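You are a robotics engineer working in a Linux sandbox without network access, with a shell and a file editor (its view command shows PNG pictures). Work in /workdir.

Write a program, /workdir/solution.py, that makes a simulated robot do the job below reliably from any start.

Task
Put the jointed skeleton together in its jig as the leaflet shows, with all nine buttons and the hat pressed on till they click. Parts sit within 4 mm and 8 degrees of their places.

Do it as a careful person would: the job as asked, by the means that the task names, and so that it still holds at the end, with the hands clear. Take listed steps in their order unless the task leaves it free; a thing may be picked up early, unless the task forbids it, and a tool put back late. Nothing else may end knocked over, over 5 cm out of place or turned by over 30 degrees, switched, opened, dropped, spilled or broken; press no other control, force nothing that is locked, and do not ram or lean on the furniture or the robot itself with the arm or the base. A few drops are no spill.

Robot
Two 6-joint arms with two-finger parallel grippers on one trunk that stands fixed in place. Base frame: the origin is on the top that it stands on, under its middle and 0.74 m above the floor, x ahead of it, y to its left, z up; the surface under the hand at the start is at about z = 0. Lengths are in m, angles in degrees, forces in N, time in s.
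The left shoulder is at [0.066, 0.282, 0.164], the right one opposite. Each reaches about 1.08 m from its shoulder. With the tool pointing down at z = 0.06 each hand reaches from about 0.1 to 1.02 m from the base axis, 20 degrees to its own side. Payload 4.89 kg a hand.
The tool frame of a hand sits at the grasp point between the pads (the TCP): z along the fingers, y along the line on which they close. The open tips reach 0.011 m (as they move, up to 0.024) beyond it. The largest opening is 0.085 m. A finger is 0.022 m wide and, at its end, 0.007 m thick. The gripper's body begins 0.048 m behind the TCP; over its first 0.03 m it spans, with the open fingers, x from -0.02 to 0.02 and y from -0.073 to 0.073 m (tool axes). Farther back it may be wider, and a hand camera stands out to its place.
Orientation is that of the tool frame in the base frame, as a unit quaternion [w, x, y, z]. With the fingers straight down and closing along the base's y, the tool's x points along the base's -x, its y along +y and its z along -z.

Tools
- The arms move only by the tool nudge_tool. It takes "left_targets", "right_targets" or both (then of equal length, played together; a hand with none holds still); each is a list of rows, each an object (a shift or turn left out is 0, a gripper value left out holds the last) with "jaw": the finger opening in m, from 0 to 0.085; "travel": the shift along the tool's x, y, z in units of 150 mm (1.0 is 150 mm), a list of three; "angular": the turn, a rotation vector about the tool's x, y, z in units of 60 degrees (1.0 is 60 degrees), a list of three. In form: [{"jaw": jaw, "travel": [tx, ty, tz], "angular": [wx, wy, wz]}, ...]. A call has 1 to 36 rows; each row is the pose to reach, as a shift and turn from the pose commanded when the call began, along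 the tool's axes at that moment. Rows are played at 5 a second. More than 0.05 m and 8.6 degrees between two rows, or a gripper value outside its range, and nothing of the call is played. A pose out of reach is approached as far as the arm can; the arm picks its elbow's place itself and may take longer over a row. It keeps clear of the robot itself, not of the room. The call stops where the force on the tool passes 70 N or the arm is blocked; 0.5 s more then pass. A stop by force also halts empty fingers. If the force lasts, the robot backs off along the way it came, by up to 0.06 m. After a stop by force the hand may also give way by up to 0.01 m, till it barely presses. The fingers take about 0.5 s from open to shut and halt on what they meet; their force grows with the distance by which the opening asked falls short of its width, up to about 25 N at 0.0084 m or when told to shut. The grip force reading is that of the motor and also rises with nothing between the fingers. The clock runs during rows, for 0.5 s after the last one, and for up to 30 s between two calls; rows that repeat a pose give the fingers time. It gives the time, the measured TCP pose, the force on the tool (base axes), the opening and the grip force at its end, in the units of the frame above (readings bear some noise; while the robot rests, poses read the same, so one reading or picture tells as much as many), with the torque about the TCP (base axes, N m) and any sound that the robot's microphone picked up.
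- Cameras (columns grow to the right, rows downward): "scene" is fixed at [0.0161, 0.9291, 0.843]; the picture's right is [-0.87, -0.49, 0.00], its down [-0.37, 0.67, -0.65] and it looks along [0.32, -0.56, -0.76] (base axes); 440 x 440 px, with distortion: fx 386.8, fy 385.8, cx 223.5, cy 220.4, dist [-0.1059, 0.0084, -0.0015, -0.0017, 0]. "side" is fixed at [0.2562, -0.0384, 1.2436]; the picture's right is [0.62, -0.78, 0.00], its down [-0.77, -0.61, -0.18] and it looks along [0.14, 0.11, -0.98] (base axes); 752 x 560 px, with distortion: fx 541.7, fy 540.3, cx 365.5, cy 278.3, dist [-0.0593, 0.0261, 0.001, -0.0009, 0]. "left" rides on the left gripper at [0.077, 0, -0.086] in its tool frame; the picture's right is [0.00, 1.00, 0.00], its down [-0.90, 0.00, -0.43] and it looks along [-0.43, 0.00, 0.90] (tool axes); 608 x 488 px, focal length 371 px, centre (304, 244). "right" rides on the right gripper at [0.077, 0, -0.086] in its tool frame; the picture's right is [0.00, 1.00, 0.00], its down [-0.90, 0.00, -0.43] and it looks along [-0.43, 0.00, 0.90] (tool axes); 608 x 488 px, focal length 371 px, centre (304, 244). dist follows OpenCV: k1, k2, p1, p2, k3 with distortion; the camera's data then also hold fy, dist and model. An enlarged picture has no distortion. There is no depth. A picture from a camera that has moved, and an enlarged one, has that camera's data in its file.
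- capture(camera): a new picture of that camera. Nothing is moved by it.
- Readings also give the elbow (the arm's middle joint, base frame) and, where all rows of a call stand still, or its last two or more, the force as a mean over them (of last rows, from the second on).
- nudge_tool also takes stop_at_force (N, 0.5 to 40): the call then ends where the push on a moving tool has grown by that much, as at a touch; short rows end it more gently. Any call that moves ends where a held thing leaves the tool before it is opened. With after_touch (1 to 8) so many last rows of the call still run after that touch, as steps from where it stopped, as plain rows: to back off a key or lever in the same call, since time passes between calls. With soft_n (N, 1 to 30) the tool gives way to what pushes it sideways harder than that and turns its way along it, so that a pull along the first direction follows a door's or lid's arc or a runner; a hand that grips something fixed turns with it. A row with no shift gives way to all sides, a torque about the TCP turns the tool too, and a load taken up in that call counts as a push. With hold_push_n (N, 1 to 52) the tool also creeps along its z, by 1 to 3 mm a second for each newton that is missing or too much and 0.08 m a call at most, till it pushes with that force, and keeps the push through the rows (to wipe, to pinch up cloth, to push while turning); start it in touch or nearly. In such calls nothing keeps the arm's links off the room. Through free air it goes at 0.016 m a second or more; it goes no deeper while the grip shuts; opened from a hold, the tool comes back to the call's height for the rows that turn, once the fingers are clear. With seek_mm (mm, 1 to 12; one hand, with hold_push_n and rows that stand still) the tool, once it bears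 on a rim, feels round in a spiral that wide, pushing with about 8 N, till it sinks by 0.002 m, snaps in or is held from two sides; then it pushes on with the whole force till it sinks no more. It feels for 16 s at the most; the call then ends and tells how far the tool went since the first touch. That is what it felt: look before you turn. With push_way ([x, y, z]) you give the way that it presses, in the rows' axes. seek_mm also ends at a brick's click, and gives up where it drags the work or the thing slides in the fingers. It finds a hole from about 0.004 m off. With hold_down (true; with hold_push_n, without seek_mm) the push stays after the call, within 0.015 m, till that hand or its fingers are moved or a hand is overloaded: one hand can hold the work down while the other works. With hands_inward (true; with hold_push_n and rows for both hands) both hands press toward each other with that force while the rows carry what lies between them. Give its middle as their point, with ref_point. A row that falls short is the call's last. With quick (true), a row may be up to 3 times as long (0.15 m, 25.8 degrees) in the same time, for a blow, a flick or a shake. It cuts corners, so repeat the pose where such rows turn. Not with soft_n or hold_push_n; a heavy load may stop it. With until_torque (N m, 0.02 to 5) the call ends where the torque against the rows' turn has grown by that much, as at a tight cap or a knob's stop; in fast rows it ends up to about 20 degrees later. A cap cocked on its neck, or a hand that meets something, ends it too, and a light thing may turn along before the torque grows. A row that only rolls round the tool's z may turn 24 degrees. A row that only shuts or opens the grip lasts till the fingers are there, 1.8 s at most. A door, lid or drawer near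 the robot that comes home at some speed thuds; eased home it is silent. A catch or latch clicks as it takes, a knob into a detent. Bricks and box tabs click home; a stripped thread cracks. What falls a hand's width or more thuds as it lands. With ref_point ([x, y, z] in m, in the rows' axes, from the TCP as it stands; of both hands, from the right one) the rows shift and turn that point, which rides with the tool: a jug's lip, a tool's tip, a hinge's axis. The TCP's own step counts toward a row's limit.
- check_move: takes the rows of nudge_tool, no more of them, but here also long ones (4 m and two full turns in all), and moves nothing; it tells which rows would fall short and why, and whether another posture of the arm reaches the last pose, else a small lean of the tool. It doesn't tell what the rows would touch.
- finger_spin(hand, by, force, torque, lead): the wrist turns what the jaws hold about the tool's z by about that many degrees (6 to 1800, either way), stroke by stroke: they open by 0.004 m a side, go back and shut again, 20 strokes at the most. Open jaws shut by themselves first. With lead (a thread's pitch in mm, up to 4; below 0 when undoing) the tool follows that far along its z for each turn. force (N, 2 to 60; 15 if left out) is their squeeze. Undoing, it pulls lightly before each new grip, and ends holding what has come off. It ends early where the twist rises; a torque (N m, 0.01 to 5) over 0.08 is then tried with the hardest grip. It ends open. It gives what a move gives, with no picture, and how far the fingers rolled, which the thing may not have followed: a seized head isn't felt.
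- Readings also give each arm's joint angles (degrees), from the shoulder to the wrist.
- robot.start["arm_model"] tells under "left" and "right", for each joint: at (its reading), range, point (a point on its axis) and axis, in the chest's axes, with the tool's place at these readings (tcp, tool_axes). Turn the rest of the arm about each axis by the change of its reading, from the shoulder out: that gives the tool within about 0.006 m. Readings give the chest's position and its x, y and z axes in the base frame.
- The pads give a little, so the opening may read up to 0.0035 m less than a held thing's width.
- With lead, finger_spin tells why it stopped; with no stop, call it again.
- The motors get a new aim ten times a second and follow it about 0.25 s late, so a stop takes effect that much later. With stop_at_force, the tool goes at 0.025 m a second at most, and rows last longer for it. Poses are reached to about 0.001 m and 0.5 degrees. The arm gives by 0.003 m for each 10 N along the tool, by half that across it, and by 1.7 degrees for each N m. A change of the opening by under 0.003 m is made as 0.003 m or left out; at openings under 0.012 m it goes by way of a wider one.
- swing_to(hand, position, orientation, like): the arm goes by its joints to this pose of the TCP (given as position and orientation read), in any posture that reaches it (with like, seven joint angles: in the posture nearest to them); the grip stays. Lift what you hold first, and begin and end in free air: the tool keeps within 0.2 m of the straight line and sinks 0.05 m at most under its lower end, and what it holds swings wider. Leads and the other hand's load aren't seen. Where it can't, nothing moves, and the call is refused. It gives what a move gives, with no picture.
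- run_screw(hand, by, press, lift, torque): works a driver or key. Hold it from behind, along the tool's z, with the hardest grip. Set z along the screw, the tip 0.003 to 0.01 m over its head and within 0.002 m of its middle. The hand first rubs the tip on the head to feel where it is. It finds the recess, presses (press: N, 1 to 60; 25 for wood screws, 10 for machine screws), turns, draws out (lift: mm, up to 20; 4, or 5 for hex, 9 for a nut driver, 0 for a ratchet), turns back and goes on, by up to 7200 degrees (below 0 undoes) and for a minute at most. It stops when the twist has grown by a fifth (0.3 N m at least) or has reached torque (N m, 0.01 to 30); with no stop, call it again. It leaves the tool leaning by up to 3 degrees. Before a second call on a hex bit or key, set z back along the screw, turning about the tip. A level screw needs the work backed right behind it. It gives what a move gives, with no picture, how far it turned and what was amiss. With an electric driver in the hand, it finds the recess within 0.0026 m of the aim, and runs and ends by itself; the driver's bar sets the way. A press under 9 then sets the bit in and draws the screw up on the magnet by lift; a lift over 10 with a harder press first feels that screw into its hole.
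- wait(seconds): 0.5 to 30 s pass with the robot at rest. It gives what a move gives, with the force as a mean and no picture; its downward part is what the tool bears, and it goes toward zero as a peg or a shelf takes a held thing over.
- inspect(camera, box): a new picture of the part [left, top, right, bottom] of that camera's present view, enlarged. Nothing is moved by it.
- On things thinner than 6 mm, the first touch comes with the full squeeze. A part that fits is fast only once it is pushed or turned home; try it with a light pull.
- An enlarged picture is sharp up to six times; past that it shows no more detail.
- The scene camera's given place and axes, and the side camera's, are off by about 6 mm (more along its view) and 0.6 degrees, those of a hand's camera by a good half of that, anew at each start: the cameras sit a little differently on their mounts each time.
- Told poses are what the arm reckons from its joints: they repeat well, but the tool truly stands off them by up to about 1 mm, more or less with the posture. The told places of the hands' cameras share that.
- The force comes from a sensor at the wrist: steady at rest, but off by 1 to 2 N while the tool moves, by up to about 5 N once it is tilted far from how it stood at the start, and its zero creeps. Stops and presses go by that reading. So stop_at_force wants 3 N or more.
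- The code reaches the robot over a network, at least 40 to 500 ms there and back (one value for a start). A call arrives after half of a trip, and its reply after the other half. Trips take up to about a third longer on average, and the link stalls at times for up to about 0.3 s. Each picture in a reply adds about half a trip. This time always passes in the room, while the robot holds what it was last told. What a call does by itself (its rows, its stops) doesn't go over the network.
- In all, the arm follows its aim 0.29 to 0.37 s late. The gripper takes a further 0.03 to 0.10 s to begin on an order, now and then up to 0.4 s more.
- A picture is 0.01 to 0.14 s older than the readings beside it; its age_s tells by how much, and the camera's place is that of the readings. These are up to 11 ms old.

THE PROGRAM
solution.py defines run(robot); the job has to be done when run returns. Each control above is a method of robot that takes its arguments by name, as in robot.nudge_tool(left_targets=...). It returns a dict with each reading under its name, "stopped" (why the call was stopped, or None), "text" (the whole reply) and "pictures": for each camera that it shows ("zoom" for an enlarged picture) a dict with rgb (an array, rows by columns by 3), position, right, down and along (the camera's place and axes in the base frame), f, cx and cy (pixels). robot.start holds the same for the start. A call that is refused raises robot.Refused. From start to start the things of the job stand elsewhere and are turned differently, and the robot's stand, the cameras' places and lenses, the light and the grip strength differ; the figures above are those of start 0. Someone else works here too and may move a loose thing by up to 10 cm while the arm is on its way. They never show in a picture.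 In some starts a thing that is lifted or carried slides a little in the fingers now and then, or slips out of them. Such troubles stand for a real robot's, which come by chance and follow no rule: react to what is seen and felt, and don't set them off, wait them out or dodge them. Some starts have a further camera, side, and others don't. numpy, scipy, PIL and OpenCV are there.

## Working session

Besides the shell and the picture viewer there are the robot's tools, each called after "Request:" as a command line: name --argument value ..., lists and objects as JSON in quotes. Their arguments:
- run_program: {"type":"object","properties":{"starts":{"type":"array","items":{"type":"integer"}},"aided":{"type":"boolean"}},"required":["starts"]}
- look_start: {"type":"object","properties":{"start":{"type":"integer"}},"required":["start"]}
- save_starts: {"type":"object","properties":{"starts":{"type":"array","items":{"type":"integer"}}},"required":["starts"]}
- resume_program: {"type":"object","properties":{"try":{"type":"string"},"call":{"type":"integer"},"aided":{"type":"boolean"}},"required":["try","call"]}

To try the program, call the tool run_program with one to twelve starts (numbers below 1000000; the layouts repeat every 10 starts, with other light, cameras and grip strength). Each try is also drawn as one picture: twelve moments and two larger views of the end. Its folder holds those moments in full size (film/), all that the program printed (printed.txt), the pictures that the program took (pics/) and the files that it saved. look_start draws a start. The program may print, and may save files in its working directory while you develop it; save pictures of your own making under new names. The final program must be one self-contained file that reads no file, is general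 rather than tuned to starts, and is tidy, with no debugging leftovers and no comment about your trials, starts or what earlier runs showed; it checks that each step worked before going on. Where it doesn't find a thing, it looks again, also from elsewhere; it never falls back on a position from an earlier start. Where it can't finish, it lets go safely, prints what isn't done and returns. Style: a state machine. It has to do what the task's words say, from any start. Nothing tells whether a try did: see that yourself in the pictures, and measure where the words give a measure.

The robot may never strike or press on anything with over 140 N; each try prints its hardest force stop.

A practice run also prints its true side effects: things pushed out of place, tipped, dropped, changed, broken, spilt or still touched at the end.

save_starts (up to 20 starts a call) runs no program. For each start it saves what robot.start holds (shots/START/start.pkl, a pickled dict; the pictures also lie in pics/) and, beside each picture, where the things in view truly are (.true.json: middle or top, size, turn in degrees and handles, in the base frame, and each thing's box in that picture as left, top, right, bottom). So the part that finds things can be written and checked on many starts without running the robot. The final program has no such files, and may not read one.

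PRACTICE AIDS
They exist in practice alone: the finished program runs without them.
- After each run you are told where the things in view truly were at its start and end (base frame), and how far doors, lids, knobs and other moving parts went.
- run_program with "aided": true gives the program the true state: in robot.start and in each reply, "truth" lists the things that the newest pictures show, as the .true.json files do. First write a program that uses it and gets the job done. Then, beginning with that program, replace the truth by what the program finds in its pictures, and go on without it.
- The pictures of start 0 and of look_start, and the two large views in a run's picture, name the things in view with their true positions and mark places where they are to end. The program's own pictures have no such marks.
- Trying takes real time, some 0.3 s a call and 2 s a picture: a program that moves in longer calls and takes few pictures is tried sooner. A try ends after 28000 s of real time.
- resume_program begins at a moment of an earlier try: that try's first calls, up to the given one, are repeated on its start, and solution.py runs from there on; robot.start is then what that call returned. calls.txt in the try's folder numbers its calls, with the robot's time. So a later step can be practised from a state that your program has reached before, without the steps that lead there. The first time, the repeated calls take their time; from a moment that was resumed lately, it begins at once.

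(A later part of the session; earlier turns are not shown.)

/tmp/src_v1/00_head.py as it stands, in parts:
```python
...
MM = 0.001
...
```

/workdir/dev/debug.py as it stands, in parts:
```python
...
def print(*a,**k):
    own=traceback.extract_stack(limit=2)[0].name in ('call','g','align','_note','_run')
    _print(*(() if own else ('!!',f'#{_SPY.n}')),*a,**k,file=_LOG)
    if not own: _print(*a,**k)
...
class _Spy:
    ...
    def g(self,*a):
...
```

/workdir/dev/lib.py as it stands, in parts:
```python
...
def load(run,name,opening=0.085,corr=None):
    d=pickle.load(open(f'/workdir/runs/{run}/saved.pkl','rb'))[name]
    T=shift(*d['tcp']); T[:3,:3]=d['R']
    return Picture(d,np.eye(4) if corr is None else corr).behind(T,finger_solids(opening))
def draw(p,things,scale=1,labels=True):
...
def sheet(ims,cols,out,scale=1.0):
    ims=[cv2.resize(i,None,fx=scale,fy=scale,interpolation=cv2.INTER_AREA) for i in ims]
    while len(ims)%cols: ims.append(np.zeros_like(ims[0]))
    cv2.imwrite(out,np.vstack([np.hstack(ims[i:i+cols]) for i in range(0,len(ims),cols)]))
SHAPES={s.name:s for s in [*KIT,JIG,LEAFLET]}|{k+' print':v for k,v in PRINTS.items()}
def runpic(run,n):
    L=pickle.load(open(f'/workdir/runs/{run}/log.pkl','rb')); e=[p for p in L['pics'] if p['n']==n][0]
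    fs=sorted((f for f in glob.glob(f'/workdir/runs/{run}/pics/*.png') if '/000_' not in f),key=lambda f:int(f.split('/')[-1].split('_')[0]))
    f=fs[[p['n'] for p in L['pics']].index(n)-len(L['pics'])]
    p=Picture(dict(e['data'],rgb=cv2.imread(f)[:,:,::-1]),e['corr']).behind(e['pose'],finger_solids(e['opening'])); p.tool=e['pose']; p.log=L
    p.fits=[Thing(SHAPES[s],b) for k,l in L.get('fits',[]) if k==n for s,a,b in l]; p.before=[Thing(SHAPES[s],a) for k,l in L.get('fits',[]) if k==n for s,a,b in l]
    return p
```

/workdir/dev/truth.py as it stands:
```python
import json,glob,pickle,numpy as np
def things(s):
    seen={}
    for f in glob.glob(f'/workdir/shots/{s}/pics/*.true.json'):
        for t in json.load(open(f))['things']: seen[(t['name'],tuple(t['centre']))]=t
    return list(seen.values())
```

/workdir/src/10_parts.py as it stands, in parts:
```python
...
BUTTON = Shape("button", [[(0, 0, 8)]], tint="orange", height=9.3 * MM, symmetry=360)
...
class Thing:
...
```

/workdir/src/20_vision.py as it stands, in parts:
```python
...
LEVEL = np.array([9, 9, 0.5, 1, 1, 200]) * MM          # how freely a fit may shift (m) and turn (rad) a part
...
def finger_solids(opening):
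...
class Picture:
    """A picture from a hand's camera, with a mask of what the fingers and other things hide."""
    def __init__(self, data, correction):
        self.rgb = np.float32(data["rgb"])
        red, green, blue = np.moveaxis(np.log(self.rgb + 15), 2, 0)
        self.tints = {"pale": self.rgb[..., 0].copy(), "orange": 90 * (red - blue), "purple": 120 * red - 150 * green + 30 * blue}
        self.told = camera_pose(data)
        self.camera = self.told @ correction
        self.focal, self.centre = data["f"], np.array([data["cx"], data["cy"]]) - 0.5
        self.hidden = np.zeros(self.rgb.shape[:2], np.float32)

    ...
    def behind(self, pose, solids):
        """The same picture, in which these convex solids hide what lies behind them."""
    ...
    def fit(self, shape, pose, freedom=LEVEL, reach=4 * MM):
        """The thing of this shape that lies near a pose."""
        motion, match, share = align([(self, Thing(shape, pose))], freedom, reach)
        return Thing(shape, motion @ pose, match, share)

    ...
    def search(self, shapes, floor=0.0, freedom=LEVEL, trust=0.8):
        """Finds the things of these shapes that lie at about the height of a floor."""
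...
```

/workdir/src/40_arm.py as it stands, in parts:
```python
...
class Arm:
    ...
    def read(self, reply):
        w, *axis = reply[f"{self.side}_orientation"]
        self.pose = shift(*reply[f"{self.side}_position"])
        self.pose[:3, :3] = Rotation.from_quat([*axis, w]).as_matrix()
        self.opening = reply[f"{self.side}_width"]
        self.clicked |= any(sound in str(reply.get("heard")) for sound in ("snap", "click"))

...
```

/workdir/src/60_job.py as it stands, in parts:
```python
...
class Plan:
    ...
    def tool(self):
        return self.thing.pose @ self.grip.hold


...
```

```bash
cd /workdir; cat dev/debug.py dev/mkresume.py dev/lib.py dev/show.py dev/crop.py dev/grid.py
```

```text
# ================================================================ DEBUG LAYER
import pickle, time, traceback
np.set_printoptions(suppress=True, precision=2, linewidth=200)
_LOG=open('log.txt','w',buffering=1); _print=print
def print(*a,**k):
    own=traceback.extract_stack(limit=2)[0].name in ('call','g','align','_note','_run')
    _print(*(() if own else ('!!',f'#{_SPY.n}')),*a,**k,file=_LOG)
    if not own: _print(*a,**k)
_T0=time.time(); _N=[0]; _PICS=[]; _FITS=[]
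def _p(pose): return f"({pose[0,3]*1e3:.1f},{pose[1,3]*1e3:.1f},{pose[2,3]*1e3:.1f} y{yaw_of(pose):.1f} t{min(tilt_of(pose),180-tilt_of(pose)):.1f})"
class _Spy:
    def __init__(s, r): s._r=r; s.start=r.start; s.Refused=r.Refused; s.n=0; s.clock=0
    def __getattr__(s, name):
        def call(**kw):
            s.n+=1; o=getattr(s._r,name)(**kw)
            if name in ('capture','inspect'):
                _N[0]=s.n; return o
            if name=='check_move':
                if 'every row' not in o['text']: print(f"    #{s.n} check: {len(list(kw.values())[0])} rows: {o['text'][:150]}")
                return o
            side='left' if 'left_targets' in kw or kw.get('hand')=='left' else 'right'
            opts={k:v for k,v in kw.items() if 'targets' not in k}
            extra={k:v for k,v in o.items() if k not in ('text','pictures','stopped','clock','chest position','chest axes') and not k.startswith(('left','right','stopped'))}
            if opts or extra or o.get('stopped') or VERBOSE:
                st=(o.get('stopped') or ''); st='STOP' if 'as much as was asked' in st else st[:200]
                print(f"    #{s.n} {side[0]} n={len(kw.get(side+'_targets',[]))} {list(opts.values())} -> p={np.array(o.get(side+'_position'))*1e3} F={o.get(side+'_contact_force')} w={o.get(side+'_width')} {extra or ''} {st}")
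            s.clock=o.get('clock'); return o
        return call
VERBOSE=False
def _wrap_state(name):
    f=getattr(Job,name)
    def g(self,*a):
        if name=='choose':
            T=self.table
            _STATES[_SPY.n]=dict(jig=T.jig,leaflet=self.room.leaflet,wall=self.room.wall,side=self.arm.side,loose=[(t.shape.name,t.pose,t.match,t.share,t.askew) for t in T.loose],fitted={k:t.pose for k,t in T.fitted.items()},corr={k:a.correction for k,a in self.arms.items()},aim={k:a.aim for k,a in self.arms.items()},mount={k:a.mount for k,a in self.arms.items()})
            n0=_SPY.n
        r=f(self,*a)
        if name=='choose' and r==self.approach:
            p=self.plan; print(f"[{_SPY.clock}s @{n0} {time.time()-_T0:.0f}s] {self.step}: {p.arm.side} at {_p(p.thing.pose)} direct={p.direct} lean={180-tilt_of(p.grip.hold):.0f} w={p.grip.width*1e3:.0f} idle={p.idle[0]} cost={p.cost:.1f}{' ASKEW' if p.thing.askew else ''}")
        if name=='survey':
            print('survey',_SPY.clock,f'{time.time()-_T0:.0f}s','jig',_p(self.table.jig),'leaflet',_p(self.room.leaflet),'wall',self.room.wall,[(a.side,untwist(a.correction)*1e3) for a in self.arms.values()])
            print('  counts',{k.name:len(self.table.lying(k)) for k in KIT if len(self.table.lying(k))!=KIT[k]} or 'complete')
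        if name in ('search','press','set_aside','recover'): print(f'  {name} ->',r.__name__)
        if name=='insert': print(f'    insert done, clicked={self.arm.clicked}')
        return r
    g.__name__=name; setattr(Job,name,g)
_STATES={}
for _n in ('choose','survey','set_aside','recover','search','press'): _wrap_state(_n)
_align=align
def align(sights,freedom,reach):
    r=_align(sights,freedom,reach); fr=traceback.extract_stack(limit=4); who=[f.name for f in fr[:-1]]
    if not {'search','calibrate','<listcomp>'}&set(who):
        mid=np.mean([t.middle for _,t in sights],0); d=untwist(r[0]); R=_PICS[-1]['pose'][:3,:3]
        print(f"    pic#{_N[0]} {who[-2]}/{sights[0][1].shape.name if who[-1]=='fit' else 'assembly'}: d={(apply(r[0],mid)-mid)@R*1e3} rot={np.degrees(d[3:])@R} match={r[1]:.2f} share={r[2]:.2f}")
        _FITS.append((_N[0],[(next((k+' print' for k,v in PRINTS.items() if v is t.shape),t.shape.name),t.pose,r[0]@t.pose) for _,t in sights]))
    return r
_dev=Arm.develop
def _develop(self,data):
    _PICS.append(dict(n=_N[0],side=self.side,pose=self.pose,opening=self.opening,corr=self.correction,data={k:v for k,v in data.items() if k!='rgb'})); return _dev(self,data)
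Arm.develop=_develop
_feel=Arm.feel
def _note(self,goal,force,*a):
    _feel(self,goal,force,*a); print(f"       short {self.short_of(goal)*1e3:.1f} side {(inverse(self.pose)@goal)[:2,3]*1e3}")
Arm.feel=_note
_PREPARE=None
def run(robot): _run(robot)
def _run(robot):
    global _SPY
    _SPY=_Spy(robot)
    try: (_PREPARE(_SPY) if _PREPARE else Job(_SPY)).run()
    finally:
        print('END clock',_SPY.clock,'calls',_SPY.n,'pics',len(_PICS),f'{time.time()-_T0:.0f}s')
        pickle.dump(dict(states=_STATES,pics=_PICS,fits=_FITS),open('log.pkl','wb'))
import sys,pickle
import numpy as np
run,n=sys.argv[1],int(sys.argv[2]); n0=int(sys.argv[3]) if len(sys.argv)>3 else n
L=pickle.load(open(f'/workdir/runs/{run}/log.pkl','rb'))
if n not in L['states']: print(sorted(L['states'])); sys.exit(1)
S=L['states'][n]
def plain(x):
    if isinstance(x,np.ndarray): return x.tolist()
    if isinstance(x,dict): return {k:plain(v) for k,v in x.items()}
    if isinstance(x,(list,tuple)): return [plain(v) for v in x]
    if isinstance(x,np.generic): return x.item()
    return x
open('/tmp/resume.py','w').write(f'''
_S={plain(S)!r}
_EXTRA=None
def _PREPARE(spy):
    A=np.array; spy.n={n0}+2
    spy.start=dict(spy.start,pictures={{s:spy._r.capture(camera=s)['pictures'][s] for s in ('left','right')}})
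    job=Job(spy); shapes={{s.name:s for s in KIT}}; T=job.table
    T.jig=A(_S['jig']); job.room.leaflet=A(_S['leaflet']); job.room.wall=_S.get('wall',0.78); T.loose=[Thing(shapes[a],A(b),*c) for a,b,*c in _S['loose']]
    T.fitted={{k:Thing(STEPS[k],A(v)) for k,v in _S['fitted'].items()}}; job.arm=job.arms[_S.get('side','left')]
    for k,a in job.arms.items(): a.correction=A(_S['corr'][k]); a.aim=A(_S['aim'][k]) if {n0==n} else a.aim
    job.begin=(lambda: _EXTRA(job)) if _EXTRA else job.choose
    return job
''')
import glob,sys,pickle,time
sys.path.insert(0,'/workdir/dev')
from truth import things as truth_things
for f in sorted(glob.glob('/workdir/src/*.py')):
    exec(compile(open(f).read(),f,'exec'))
def load(run,name,opening=0.085,corr=None):
    d=pickle.load(open(f'/workdir/runs/{run}/saved.pkl','rb'))[name]
    T=shift(*d['tcp']); T[:3,:3]=d['R']
    return Picture(d,np.eye(4) if corr is None else corr).behind(T,finger_solids(opening))
def draw(p,things,scale=1,labels=True):
    im=np.uint8(p.rgb[:,:,::-1]*(1-0.35*p.hidden[...,None])+p.hidden[...,None]*(0,60,0)).copy()
    im=cv2.resize(im,None,fx=scale,fy=scale,interpolation=cv2.INTER_CUBIC)
    for t in things:
        for u in (p.project(apply(t.pose,t.shape.rim[::2]))+0.5)*scale-0.5:
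            if 0<=u[0]<im.shape[1]-1 and 0<=u[1]<im.shape[0]-1: im[int(u[1]+.5),int(u[0]+.5)]=(0,255,0) if t.shape.name!='jig' else (255,255,0)
        if labels:
            u=p.project(t.middle)*scale; cv2.putText(im,f'{t.shape.name[:5]} {t.match:.2f}',(int(u[0]),int(u[1])),0,0.45,(0,0,255),1,cv2.LINE_AA)
    return im
def sheet(ims,cols,out,scale=1.0):
    ims=[cv2.resize(i,None,fx=scale,fy=scale,interpolation=cv2.INTER_AREA) for i in ims]
    while len(ims)%cols: ims.append(np.zeros_like(ims[0]))
    cv2.imwrite(out,np.vstack([np.hstack(ims[i:i+cols]) for i in range(0,len(ims),cols)]))
SHAPES={s.name:s for s in [*KIT,JIG,LEAFLET]}|{k+' print':v for k,v in PRINTS.items()}
def runpic(run,n):
    L=pickle.load(open(f'/workdir/runs/{run}/log.pkl','rb')); e=[p for p in L['pics'] if p['n']==n][0]
    fs=sorted((f for f in glob.glob(f'/workdir/runs/{run}/pics/*.png') if '/000_' not in f),key=lambda f:int(f.split('/')[-1].split('_')[0]))
    f=fs[[p['n'] for p in L['pics']].index(n)-len(L['pics'])]
    p=Picture(dict(e['data'],rgb=cv2.imread(f)[:,:,::-1]),e['corr']).behind(e['pose'],finger_solids(e['opening'])); p.tool=e['pose']; p.log=L
    p.fits=[Thing(SHAPES[s],b) for k,l in L.get('fits',[]) if k==n for s,a,b in l]; p.before=[Thing(SHAPES[s],a) for k,l in L.get('fits',[]) if k==n for s,a,b in l]
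    return p
exec(open('/workdir/dev/lib.py').read())
# show.py run scale n...
run=sys.argv[1]; sc=float(sys.argv[2]); ims=[]
for n in sys.argv[3:]:
    r=run
    if ':' in n: r,n=n.split(':')
    p=runpic(r,int(n)); p.hidden*=0.3; im=draw(p,p.fits,labels=False); im=cv2.resize(im,(608,488)); cv2.putText(im,n,(5,20),0,0.6,(0,255,255),2); ims.append(im)
sheet(ims,min(len(ims),int(2.7/sc)),'/tmp/g.png',sc)
exec(open('/workdir/dev/lib.py').read())
# crop.py run x0 y0 x1 y1 scale n...
run=sys.argv[1]; x0,y0,x1,y1,sc=map(int,sys.argv[2:7]); ims=[]
for n in sys.argv[7:]:
    r=run
    if ':' in n: r,n=n.split(':')
    p=runpic(r,int(n)); p.hidden*=0.3; p.rgb=255*(p.rgb/255)**0.75; im=draw(p,p.fits,scale=sc,labels=False)[y0*sc:y1*sc,x0*sc:x1*sc].copy(); cv2.putText(im,n,(5,20),0,0.6,(0,255,255),2); ims.append(im)
sheet(ims,min(len(ims),max(1,1700//ims[0].shape[1])),'/tmp/g.png')
import sys
from PIL import Image
# grid.py out cols scale files...
out=sys.argv[1]; c=int(sys.argv[2]); sc=float(sys.argv[3]); fs=sys.argv[4:]
ims=[Image.open(f).convert('RGB') for f in fs]
w=int(max(i.width for i in ims)*sc); h=int(max(i.height for i in ims)*sc)
W=Image.new('RGB',(w*c,h*((len(ims)+c-1)//c)))
for k,i in enumerate(ims): W.paste(i.resize((int(i.width*sc),int(i.height*sc)),Image.LANCZOS),((k%c)*w,(k//c)*h))
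W.save(out)
```

```bash
cd /workdir; cp -r src /tmp/src_v2; python3 - <<'E'
p='dev/debug.py'; s=open(p).read()
s=s.replace("            s.n+=1; o=getattr(s._r,name)(**kw)","            if s.n>1500 or time.time()-_T0>3600: raise SystemError('debug guard')\n            s.n+=1; o=getattr(s._r,name)(**kw)")
open(p,'w').write(s)
E
for s in 0 22 3 34 25 6 27 28 9; do echo "== $s"; grep -E '^(survey|  counts|END|!!)' runs/019_start$s/log.txt | cut -c1-170 | uniq -f2 -c | head -30; done; ls runs/019_start0 runs/019_start41; du -sh runs
```

```text
== 0
      1 survey 217.2 578s jig (343.6,193.9,0.0 y0.2 t0.0) leaflet (551.4,180.4,0.0 y-0.1 t0.0) wall 0.7880000000000001 [('left', array([ 4.6 , -3.39, -0.44,  9.66, -2.17, -0.44])
      1   counts {'button': 7}
      3 !! #512 left knee button: the part is no longer where it was
      1 !! #548 left knee button: no part for it is found within reach
      1 !! #551 Not done: left knee button, right knee button, hat.
      1 END clock 1211.9 calls 551 pics 95 1690s
== 22
      1 survey 231.1 584s jig (345.9,193.9,0.0 y-0.4 t0.0) leaflet (563.0,63.8,0.0 y-2.1 t0.0) wall 0.7900000000000001 [('left', array([ 1.1 , -0.18,  2.24,  0.59,  1.14,  4.91])
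      1   counts {'button': 7}
      1 !! #150 left shin: the fingers didn't close on the part
      1 !! #156 left shin: the part is no longer where it was
      1 !! #236 right upper arm: the fingers met something on the way down
      1 !! #527 left knee button: the part is no longer where it was
      1 !! #573 left knee button: the fingers didn't close on the part
      4 !! #575 left knee button: the left arm fell short
      1 !! #584 Not done: left knee button, right knee button, hat.
      1 END clock 1321.5 calls 584 pics 99 1765s
== 3
      1 survey 213.0 630s jig (295.3,144.0,0.0 y-0.2 t0.0) leaflet (520.8,48.8,0.0 y-0.4 t0.0) wall 0.7380000000000001 [('left', array([-2.12,  1.36, -1.3 ,  0.81,  1.36,  1.16])
      1   counts complete
      1 !! #94 rib cage: the part is no longer where it was
      1 !! #328 right shin: stopped in row 3 (right hand): the held thing left the tool; the commanded pose is now the measured one
      1 !! #445 right thigh: the part doesn't go down on its seat
      1 !! #707 left knee button: the part is no longer where it was
      1 !! #807 left knee button: the part isn't in its place
      1 !! #903 left knee button: no part for it is found within reach
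      1 !! #905 Not done: left knee button, right knee button, hat.
      1 END clock 1608.7 calls 905 pics 162 2316s
== 34
      1 survey 205.1 607s jig (345.1,192.8,0.0 y-0.1 t0.0) leaflet (566.0,113.9,0.0 y-2.3 t0.0) wall 0.7880000000000001 [('left', array([ 3.62, -3.46, -2.27, -2.36, -3.68, -3.8 ]
      1   counts {'button': 5}
      1 !! #79 rib cage: the part is no longer where it was
      1 !! #281 right thigh: the part doesn't go down on its seat
     10 !! #326 skull: the part doesn't lie right in the fingers
      1 !! #515 Not done: skull, neck button, left shoulder button, right shoulder button, left elbow button, right elbow button, left hip button, right hip button, left knee but
      1 END clock 856.6 calls 515 pics 75 1198s
== 25
      1 survey 241.1 648s jig (345.5,194.1,0.0 y-0.1 t0.0) leaflet (571.6,115.2,0.0 y-2.9 t0.0) wall 0.7900000000000001 [('left', array([-1.46, -0.69, -4.49, -3.05,  9.79, -0.98]
      1   counts {'button': 7}
      1 !! #89 rib cage: stopped in row 11 (left hand): the held thing left the tool; the commanded pose is now the measured one
      3 !! #115 rib cage: the fingers met something on the way down
      1 !! #248 right forearm: the fingers didn't close on the part
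      1 !! #254 right forearm: the part is no longer where it was
      1 !! #817 right knee button: the part is no longer where it was
      1 !! #858 right knee button: the part isn't in its place
      1 !! #932 right knee button: the part is no longer where it was
      1 !! #1020 right knee button: no part for it is found within reach
      1 !! #1022 Not done: right knee button, hat.
      1 END clock 2084.4 calls 1022 pics 214 2705s
== 6
      1 survey 219.1 548s jig (344.2,194.1,0.0 y0.5 t0.0) leaflet (524.7,95.8,0.0 y-1.1 t0.0) wall 0.7900000000000001 [('left', array([ 0.68,  1.27, -5.22, -3.32, -2.93, -6.07]))
      1   counts complete
      1 !! #86 rib cage: the part doesn't lie right in the fingers
      1 !! #90 rib cage: stopped in row 9 (right hand): the held thing left the tool; the commanded pose is now the measured one
      1 !! #139 left forearm: the part is no longer where it was
      1 !! #344 neck button: the part isn't in its place
      2 !! #363 neck button: the part doesn't lie right in the fingers
      1 !! #410 neck button: the part doesn't go down on its seat
      6 !! #431 neck button: the part doesn't lie right in the fingers
      1 !! #535 Not done: neck button, left shoulder button, right shoulder button, left elbow button, right elbow button, left hip button, right hip button, left knee button, ri
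      1 END clock 1058.7 calls 535 pics 78 1378s
== 27
      1 survey 211.9 523s jig (343.9,194.5,0.0 y0.3 t0.0) leaflet (567.3,111.5,0.0 y0.4 t0.0) wall 0.7880000000000001 [('left', array([-0.44,  0.1 ,  1.05,  4.36,  5.88,  1.58]))
      1   counts {'button': 7}
      1 !! #211 right upper arm: the part doesn't go down on its seat
      4 !! #337 left shoulder button: the part doesn't lie right in the fingers
      1 !! #459 left elbow button: the part doesn't lie right in the fingers
     10 !! #522 left hip button: the part doesn't lie right in the fingers
      1 !! #712 Not done: left hip button, right hip button, left knee button, right knee button, hat.
      1 END clock 1265.1 calls 712 pics 96 1547s
== 28
      1 survey 240.7 634s jig (346.2,193.4,0.0 y-0.4 t0.0) leaflet (554.0,77.9,0.0 y-1.6 t0.0) wall 0.7900000000000001 [('left', array([ 4.58,  0.76,  5.36,  1.76, -3.  ,  5.71])
      1   counts {'button': 7}
      2 !! #365 left elbow button: the part doesn't lie right in the fingers
      1 !! #455 left hip button: the part doesn't lie right in the fingers
     10 !! #496 right hip button: there is no free spot on the table
      1 !! #520 Not done: right hip button, left knee button, right knee button, hat.
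      1 END clock 998.2 calls 520 pics 81 1388s
== 9
      1 survey 208.7 623s jig (344.6,143.5,0.0 y0.4 t0.0) leaflet (574.1,65.7,0.0 y3.2 t0.0) wall 0.7880000000000001 [('left', array([-2.61, -1.25,  2.53,  6.65,  8.35,  6.97])),
      1   counts {'button': 6}
      1 !! #131 right forearm: the part doesn't lie right in the fingers
      1 !! #172 left shin: stopped in row 5 (left hand): the held thing left the tool; the commanded pose is now the measured one
      2 !! #241 left upper arm: the part doesn't go down on its seat
      1 !! #444 left elbow button: the part doesn't lie right in the fingers
      1 !! #532 right hip button: the part is no longer where it was
      1 !! #549 right hip button: the fingers didn't close on the part
      2 !! #604 left knee button: the part is no longer where it was
      1 !! #668 left knee button: no part for it is found within reach
      1 !! #670 Not done: left knee button, right knee button, hat.
      1 END clock 1281.2 calls 670 pics 138 1902s
runs/019_start0:
calls.txt
film
film.png
log.pkl
log.txt
pics
printed.txt
solution.py

runs/019_start41:
calls.txt
film
film.png
log.txt
pics
printed.txt
solution.py
1.7G	runs
```

```bash
cd /workdir; cat > /tmp/a.py <<'E'
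exec(open('/workdir/dev/lib.py').read())
run='019_start34'
L=pickle.load(open(f'runs/{run}/log.pkl','rb'))
n0=min(L['states']); S=L['states'][n0]
print(n0,[p['n'] for p in L['pics'] if p['n']<=n0])
things=[Thing(SHAPES[a],b,*c) for a,b,*c in S['loose']]
ims=[]
for e in L['pics']:
    if e['n']<=n0:
        p=runpic(run,e['n']); p.camera=p.told@S['corr'][e['side']]
        if p.tool[2,3]>0.29:
            im=draw(p,things); cv2.putText(im,str(e['n']),(5,20),0,0.6,(0,255,255),2); ims.append(cv2.resize(im,(608,488)))
print(len(ims))
sheet(ims[1:],4,'/tmp/g.png',0.8)
E
python3 /tmp/a.py
```

```text
72 [8, 11, 14, 17, 21, 24, 27, 30, 31, 34, 38, 39, 45, 48, 51, 55, 59, 62, 65, 68, 72]
13
```

View /tmp/g.png

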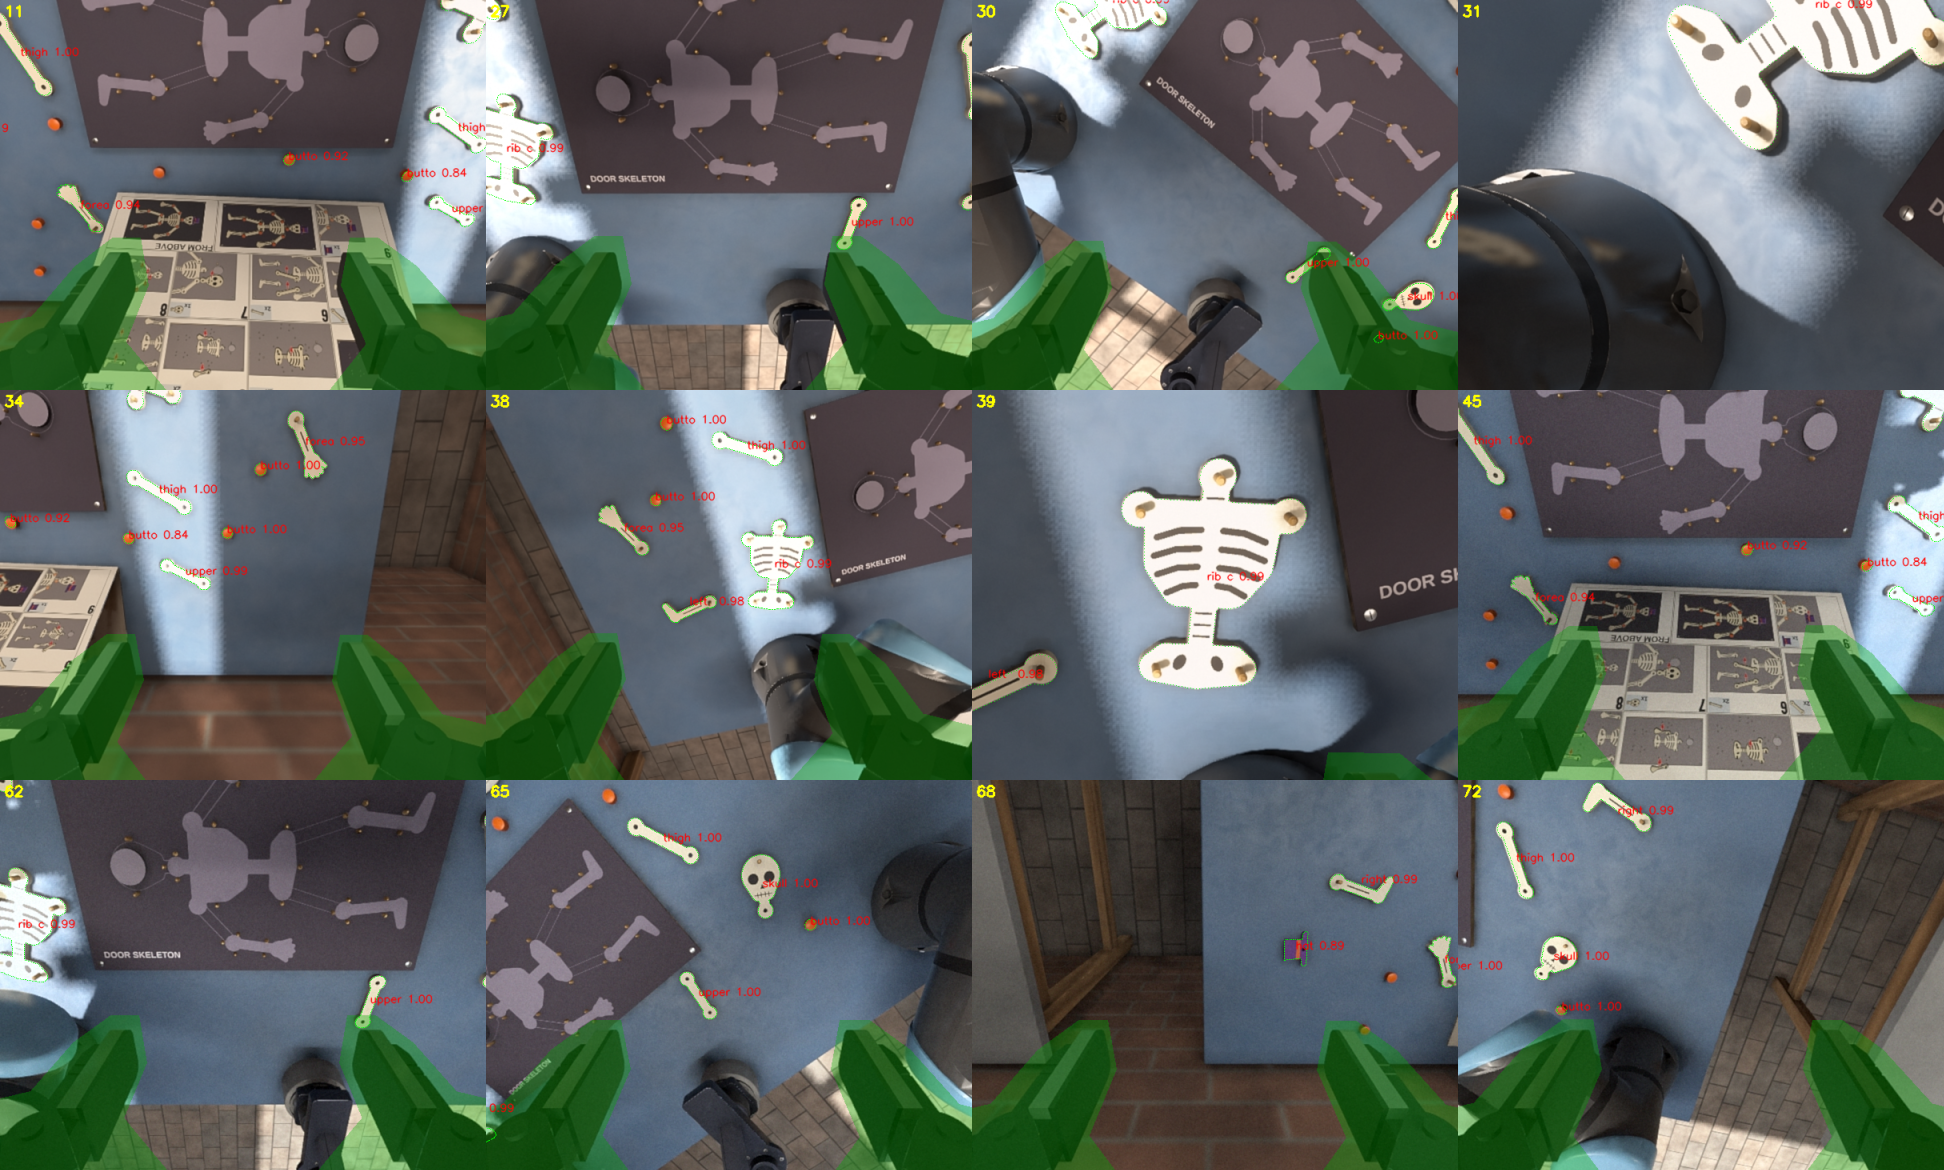

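```bash
cd /workdir; grep -B4 -E "!! .*(lie right|isn't in its place)" runs/019_start{6,27,28,9,34,3,25}/log.txt | grep -E "pic#.*(sight|check)/(button|skull|rib|fore)" | sed 's/runs.019_//' | cut -c1-150 | awk 'NR<=44'
```

```text
start6/log.txt-    pic#86 sight/rib cage: d=[ 0.24  0.95 -0.46] rot=[ 0.21  0.64 -1.32] match=0.48 share=0.27
start6/log.txt-    pic#344 check/button: d=[-0.94 -0.37 -0.13] rot=[-0. -0. -0.] match=0.58 share=1.00
start6/log.txt-    pic#363 sight/button: d=[ 0.14 -0.09 -0.01] rot=[-0. -0. -0.] match=0.55 share=0.44
start6/log.txt-    pic#384 sight/button: d=[-0.91 -0.45 -0.03] rot=[-0. -0. -0.] match=0.57 share=0.46
start6/log.txt-    pic#431 sight/button: d=[0.7  0.27 0.01] rot=[-0. -0. -0.] match=0.43 share=0.46
start6/log.txt-    pic#450 sight/button: d=[-0.01 -0.07  0.01] rot=[-0.  0. -0.] match=0.54 share=0.48
start6/log.txt-    pic#468 sight/button: d=[-0.08 -0.14 -0.01] rot=[-0. -0.  0.] match=0.48 share=0.46
start6/log.txt-    pic#489 sight/button: d=[-0.31  0.15 -0.04] rot=[ 0. -0.  0.] match=0.57 share=0.46
start6/log.txt-    pic#509 sight/button: d=[0.42 0.19 0.01] rot=[-0.  0. -0.] match=0.57 share=0.46
start6/log.txt-    pic#530 sight/button: d=[-0.22 -0.39 -0.02] rot=[-0. -0.  0.] match=0.45 share=0.44
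start27/log.txt-    pic#337 sight/button: d=[-0.21 -0.33  0.06] rot=[-0.  0. -0.] match=0.58 share=0.48
start27/log.txt-    pic#356 sight/button: d=[ 0.19 -0.27  0.07] rot=[ 0.  0. -0.] match=0.54 share=0.48
start27/log.txt-    pic#375 sight/button: d=[ 0.27 -0.33  0.07] rot=[ 0.  0. -0.] match=0.50 share=0.48
start27/log.txt-    pic#396 sight/button: d=[-0.17 -0.19  0.06] rot=[-0.  0. -0.] match=0.48 share=0.46
start27/log.txt-    pic#459 sight/button: d=[-0.07 -0.52  0.06] rot=[-0.  0. -0.] match=0.50 share=0.48
start27/log.txt-    pic#522 sight/button: d=[ 0.21 -0.14  0.05] rot=[ 0.  0. -0.] match=0.50 share=0.44
start27/log.txt-    pic#543 sight/button: d=[0.23 0.69 0.05] rot=[0. 0. 0.] match=0.50 share=0.44
start27/log.txt-    pic#564 sight/button: d=[0.44 0.28 0.06] rot=[-0.  0. -0.] match=0.50 share=0.48
start27/log.txt-    pic#585 sight/button: d=[0.48 0.48 0.06] rot=[ 0.  0. -0.] match=0.50 share=0.44
start27/log.txt-    pic#605 sight/button: d=[0.17 0.25 0.05] rot=[0. 0. 0.] match=0.52 share=0.42
start27/log.txt-    pic#626 sight/button: d=[-0.23  0.05  0.04] rot=[-0.  0.  0.] match=0.50 share=0.44
start27/log.txt-    pic#645 sight/button: d=[0.46 0.67 0.05] rot=[ 0.  0. -0.] match=0.50 share=0.44
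start27/log.txt-    pic#665 sight/button: d=[0.   0.42 0.05] rot=[ 0.  0. -0.] match=0.52 share=0.46
start27/log.txt-    pic#685 sight/button: d=[-0.48  0.3   0.05] rot=[ 0.  0. -0.] match=0.48 share=0.50
start27/log.txt-    pic#706 sight/button: d=[-0.12  0.13  0.04] rot=[0. 0. 0.] match=0.50 share=0.44
start28/log.txt-    pic#365 sight/button: d=[-0.34 -0.62  0.06] rot=[0. 0. 0.] match=0.58 share=0.48
start28/log.txt-    pic#385 sight/button: d=[-0.1  -0.42  0.05] rot=[ 0.  0. -0.] match=0.58 share=0.48
start28/log.txt-    pic#455 sight/button: d=[ 0.38 -0.07  0.08] rot=[-0.  0. -0.] match=0.58 share=0.48
start9/log.txt-    pic#131 sight/forearm: d=[ 2.5  -0.02  0.76] rot=[-0.1  -0.29  1.08] match=0.56 share=0.57
start9/log.txt-    pic#444 sight/button: d=[ 0.28 -0.23  0.06] rot=[-0.  0.  0.] match=0.50 share=0.48
start34/log.txt-    pic#326 sight/skull: d=[ 0.55  0.11 -0.03] rot=[-0.01  0.04  0.19] match=0.52 share=0.27
start34/log.txt-    pic#348 sight/skull: d=[-0.43  0.74 -0.15] rot=[ 0.06 -0.08 -0.18] match=0.55 share=0.27
start34/log.txt-    pic#367 sight/skull: d=[ 0.08  0.31 -0.05] rot=[ 0.06 -0.07 -0.22] match=0.52 share=0.27
start34/log.txt-    pic#388 sight/skull: d=[-0.14  0.47 -0.09] rot=[ 0.02  0.   -0.32] match=0.46 share=0.28
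start34/log.txt-    pic#407 sight/skull: d=[ 0.24  0.19 -0.07] rot=[ 0.02  0.01 -0.02] match=0.46 share=0.27
start34/log.txt-    pic#428 sight/skull: d=[-0.27  0.37 -0.15] rot=[ 0.04 -0.16 -0.15] match=0.51 share=0.27
start34/log.txt-    pic#449 sight/skull: d=[ 0.17  0.21 -0.05] rot=[0.03 0.02 0.18] match=0.51 share=0.27
start34/log.txt-    pic#468 sight/skull: d=[ 0.37 -0.02 -0.12] rot=[ 0.01 -0.09  0.28] match=0.48 share=0.27
start34/log.txt-    pic#489 sight/skull: d=[ 0.07  0.02 -0.08] rot=[-0.    0.02  0.38] match=0.50 share=0.28
start34/log.txt-    pic#510 sight/skull: d=[ 0.14  0.4  -0.11] rot=[ 0.04 -0.03 -0.31] match=0.50 share=0.28
start3/log.txt-    pic#807 check/button: d=[-1.22  0.15 -0.13] rot=[-0. -0.  0.] match=0.56 share=1.00
start25/log.txt-    pic#858 check/button: d=[-0.37  0.11  0.07] rot=[-0.  0. -0.] match=0.58 share=1.00
```

```bash
cd /workdir; python3 dev/crop.py 019_start6 214 150 394 330 3 344 363 431 019_start27:522 019_start28:365 019_start3:807 019_start25:858 019_start9:444 019_start0:340 2>&1 | tail -1; grep "sight/button" runs/019_start0/log.txt | head -3
```

```text
IndexError: list index out of range
    pic#319 sight/button: d=[0.4  0.34 0.06] rot=[-0.  0. -0.] match=1.00 share=0.46
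    pic#342 sight/button: d=[-0.22  0.11  0.06] rot=[-0.  0. -0.] match=1.00 share=0.48
    pic#364 sight/button: d=[ 0.27 -0.19  0.06] rot=[-0.  0. -0.] match=1.00 share=0.48
```

```bash
cd /workdir; python3 dev/crop.py 019_start6 234 230 374 400 3 344 363 431 019_start27:522 019_start28:365 019_start3:807 019_start25:858 019_start0:342 2>&1 | tail -1
```

```text
(no output)
```

View /tmp/g.png

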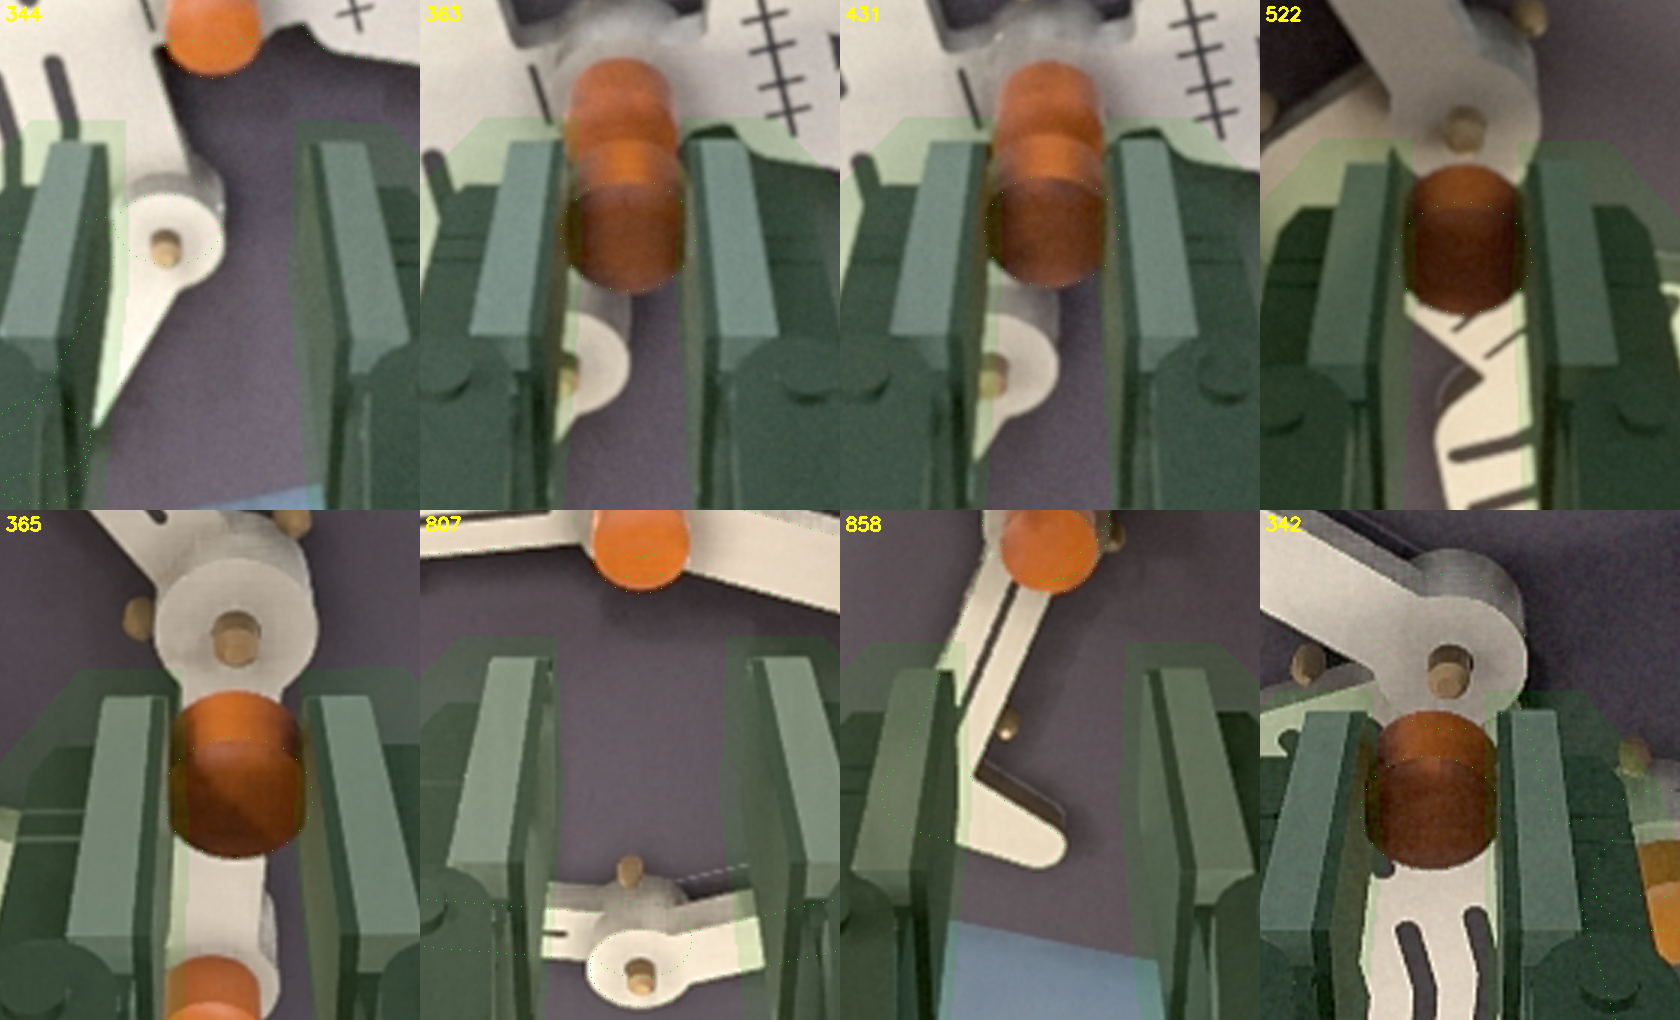

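```bash
cd /workdir; cat >> dev/lib.py <<'E'
_RUNS={}
def runpic(run,n):
    if run not in _RUNS:
        L=pickle.load(open(f'/workdir/runs/{run}/log.pkl','rb'))
        _RUNS[run]=L,sorted((f for f in glob.glob(f'/workdir/runs/{run}/pics/*.png') if '/000_' not in f),key=lambda f:int(f.split('/')[-1].split('_')[0]))
    L,fs=_RUNS[run]; i=[p['n'] for p in L['pics']].index(n); e=L['pics'][i]; f=fs[i-len(L['pics'])]
    p=Picture(dict(e['data'],rgb=cv2.imread(f)[:,:,::-1]),e['corr']).behind(e['pose'],finger_solids(e['opening'])); p.tool=e['pose']; p.log=L; p.side=e['side']; p.opening=e['opening']
    p.fits=[Thing(SHAPES[s],b) for k,l in L.get('fits',[]) if k==n for s,a,b in l]; p.before=[Thing(SHAPES[s],a) for k,l in L.get('fits',[]) if k==n for s,a,b in l]
    return p
import re
def cases(runs,pattern):
    for run in runs:
        for l in open(f'/workdir/runs/{run}/log.txt'):
            m=re.search(r'pic#(\d+) '+pattern,l)
            if m: yield run,int(m.group(1)),l.strip()
R19=['019_start%d'%s for s in (0,22,3,34,25,6,27,28,9)]
E
cat > /tmp/a.py <<'E'
exec(open('/workdir/dev/lib.py').read())
tints={'log':lambda r,g,b:90*(np.log(r+15)-np.log(b+15)),'r-b':lambda r,g,b:r-b,'r-1.15g':lambda r,g,b:r-1.15*g,'r-1.3g':lambda r,g,b:r-1.3*g,'r-.6g-.6b':lambda r,g,b:r-.6*g-.6*b,'r-1.25b':lambda r,g,b:r-1.25*b}
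for kind,free in (('approach',LEVEL),('sight',np.array([2,2,.3,1,1,.1])*MM),('check',np.array([3,3,.5,1,1,.1])*MM)):
    res={k:[] for k in tints}
    for run,n,l in cases(R19,kind+'/button'):
        p=runpic(run,n); t=[t for t in p.before if t.shape is BUTTON and True]
        t=t[0] if kind!='check' else t[-1]
        for k,f in tints.items():
            p.tints['orange']=np.float32(f(*np.moveaxis(p.rgb,2,0)))
            s=p.fit(BUTTON,t.pose,free,3*MM if kind!='approach' else 5*MM)
            res[k].append([s.match,*((s.pose-t.pose)[:3,3]@p.tool[:3,:3]*1e3)])
    for k,v in res.items():
        v=np.array(v); print(kind,k,len(v),'match pct',np.percentile(v[:,0],[0,10,25,50]).round(2),'d med',np.median(v[:,1:],0).round(2),'sd',v[:,1:].std(0).round(2))
E
python3 /tmp/a.py
```

```text
approach log 96 match pct [0.   0.41 1.   1.  ] d med [-0.01 -0.06 -0.01] sd [1.28 1.57 0.33]
approach r-b 96 match pct [0.   0.44 1.   1.  ] d med [-0.05 -0.02 -0.03] sd [1.22 1.57 0.36]
approach r-1.15g 96 match pct [0.   0.48 1.   1.  ] d med [-0.07 -0.   -0.06] sd [1.46 1.28 0.34]
approach r-1.3g 96 match pct [0.   0.43 1.   1.  ] d med [-0.1  -0.02 -0.06] sd [1.34 1.52 0.35]
approach r-.6g-.6b 96 match pct [0.   0.47 1.   1.  ] d med [-0.09 -0.02 -0.04] sd [1.32 1.51 0.35]
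approach r-1.25b 96 match pct [0.   0.47 1.   1.  ] d med [-0.08 -0.02 -0.03] sd [1.32 1.48 0.36]
sight log 78 match pct [0.43 0.5  0.55 0.79] d med [ 0.03 -0.11  0.05] sd [0.44 0.48 0.03]
sight r-b 78 match pct [0.43 0.5  0.6  0.88] d med [-0.25 -0.02  0.01] sd [0.52 0.54 0.03]
sight r-1.15g 78 match pct [0.5  0.66 0.95 1.  ] d med [-0.14 -0.1   0.01] sd [0.46 0.46 0.03]
sight r-1.3g 78 match pct [0.45 0.58 0.95 1.  ] d med [-0.13 -0.13  0.01] sd [0.46 0.44 0.03]
sight r-.6g-.6b 78 match pct [0.5  0.66 0.96 1.  ] d med [-0.13 -0.13  0.02] sd [0.46 0.46 0.03]
sight r-1.25b 78 match pct [0.5  0.66 0.96 1.  ] d med [-0.13 -0.12  0.02] sd [0.45 0.47 0.03]
check log 50 match pct [0.56 0.64 0.7  0.83] d med [-0.48  0.06 -0.11] sd [0.43 0.36 0.15]
check r-b 50 match pct [0.98 1.   1.   1.  ] d med [-0.18 -0.05 -0.01] sd [0.26 0.28 0.06]
check r-1.15g 50 match pct [0.98 1.   1.   1.  ] d med [-0.19 -0.05 -0.07] sd [0.27 0.27 0.05]
check r-1.3g 50 match pct [0.7  0.92 0.96 0.98] d med [-0.29 -0.05 -0.07] sd [0.28 0.27 0.06]
check r-.6g-.6b 50 match pct [1. 1. 1. 1.] d med [-0.16 -0.05 -0.03] sd [0.26 0.27 0.06]
check r-1.25b 50 match pct [1. 1. 1. 1.] d med [-0.15 -0.06  0.01] sd [0.26 0.27 0.06]
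```

```bash
cd /workdir; sed -i 's|"orange": 90 \* (red - blue)|"orange": self.rgb @ np.float32([1, -0.6, -0.6])|' src/20_vision.py; show(){ awk -v a=$2 -v b=$3 '{n=-1; if (match($0,/[#@][0-9]+/)) n=substr($0,RSTART+1,RLENGTH-1)+0; if(n>=0) cur=n; if(cur>=a&&cur<=b) print}' runs/019_start$1/log.txt | cut -c1-200; }; echo 22; show 22 138 175; echo; show 22 226 250; echo; show 22 560 590
```

```text
22
    #140 l n=7 [7] -> p=[446.1 103.4  34.7] F=[-1.0, 0.2, 5.4] w=0.0135  
       short 3.2 side [0.21 0.15]
    pic#144 check/assembly: d=[ 1.04  0.99 -0.16] rot=[-0.01 -0.02 -0.13] match=0.96 share=0.37
    pic#144 check/forearm: d=[-0.05 -0.13 -0.85] rot=[0.07 0.2  0.06] match=0.96 share=0.81
[383.0s @144 684s] left shin: left at (510.1,506.1,0.0 y-122.2 t0.0) direct=True lean=0 w=14 idle=60.0 cost=0.7
    pic#147 approach/left shin: d=[ 0.84  0.01 -0.16] rot=[ 0.   -0.    0.02] match=0.98 share=1.00
    #149 l n=5 [6] -> p=[485.8 521.4  25.3] F=[-0.2, -0.2, 0.4] w=0.0208  
       short -0.0 side [0.15 0.03]
!! #150 left shin: the fingers didn't close on the part
  recover -> choose
[401.1s @152 692s] left shin: left at (509.4,506.6,0.0 y-122.3 t0.0) direct=True lean=0 w=14 idle=60.0 cost=1.0
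    pic#156 approach/left shin: d=[-3.21  1.57 -0.01] rot=[ 0.01 -0.04 -7.97] match=0.09 share=0.82
!! #156 left shin: the part is no longer where it was
  recover -> choose
[425.5s @161 728s] left shin: left at (571.9,437.2,0.1 y-121.7 t0.0) direct=True lean=0 w=14 idle=60.0 cost=0.7
    pic#165 approach/left shin: d=[-0.48  0.62  0.05] rot=[-0.    0.   -0.01] match=0.98 share=1.00
    #167 l n=5 [6] -> p=[549.3 451.9  25.1] F=[-0.7, -0.3, 0.8] w=0.0205  
       short -0.2 side [0.59 0.04]
    pic#172 sight/left shin: d=[ 0.12 -1.01 -0.28] rot=[0.04 0.   0.2 ] match=0.95 share=0.54
    pic#172 sight/assembly: d=[-0.48 -1.45  0.06] rot=[ 0.03 -0.03 -0.12] match=0.98 share=0.22

    pic#227 check/assembly: d=[-0.36 -0.34 -0.23] rot=[ 0.08  0.01 -0.16] match=0.97 share=0.43
    pic#227 check/upper arm: d=[ 0.19 -0.23 -0.62] rot=[-0.05  0.44  0.34] match=0.98 share=1.00
[543.7s @227 820s] right upper arm: left at (503.8,-47.1,0.0 y173.1 t0.0) direct=True lean=0 w=14 idle=60.0 cost=6.0
    pic#230 approach/upper arm: d=[ 2.4  -1.66  0.08] rot=[ 0.   0.  -0.1] match=1.00 share=0.96
    #235 l n=5 [6] -> p=[502.3 -44.4  27.2] F=[-0.9, 0.9, 4.9] w=0.0208  
       short 2.7 side [-0.21  0.38]
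!! #236 right upper arm: the fingers met something on the way down
  recover -> choose
[565.7s @238 832s] right upper arm: left at (502.5,-44.5,0.0 y173.2 t0.0) direct=True lean=0 w=14 idle=60.0 cost=8.0
    pic#242 approach/upper arm: d=[-0.02 -0.37  0.13] rot=[-0.    0.   -0.01] match=1.00 share=1.00
    #247 l n=5 [6] -> p=[503.1 -44.6  25.6] F=[0.1, -0.4, 1.1] w=0.0208  
       short 0.3 side [-0.    0.26]

[1288.6s @563 1741s] left knee button: left at (591.3,-233.6,6.7 y0.1 t9.7) direct=False lean=15 w=16 idle=60.0 cost=10.5 ASKEW
    pic#566 approach/button: d=[-2.83  1.42  1.28] rot=[-1.97 -4.   -1.03] match=0.64 share=1.00
    #571 l n=5 [6] -> p=[ 596.1 -238.8   35. ] F=[-0.2, -0.7, 0.8] w=0.0227  
       short 2.2 side [0.67 0.09]
!! #573 left knee button: the fingers didn't close on the part
!! #575 left knee button: the left arm fell short
!! #577 left knee button: the left arm fell short
!! #579 left knee button: the left arm fell short
!! #581 left knee button: the left arm fell short
!! #584 Not done: left knee button, right knee button, hat.
END clock 1321.5 calls 584 pics 99 1765s
```

```bash
cd /workdir; sed -n '568,584p' runs/019_start22/calls.txt | cut -c1-260; python3 dev/show.py 019_start22 0.8 147 156 230 566
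```

```text
568 1292.7 s nudge_tool
569 1294.3 s nudge_tool
570 1296.0 s nudge_tool
571 1298.3 s nudge_tool
572 1299.6 s nudge_tool
573 1301.3 s nudge_tool
574 1302.9 s nudge_tool
575 1304.2 s nudge_tool
576 1305.6 s nudge_tool
577 1306.9 s nudge_tool
578 1308.3 s nudge_tool
579 1309.6 s nudge_tool
580 1311.1 s nudge_tool
581 1312.4 s nudge_tool
582 1313.0 s check_move
583 1318.3 s nudge_tool
584 1321.5 s nudge_tool
```

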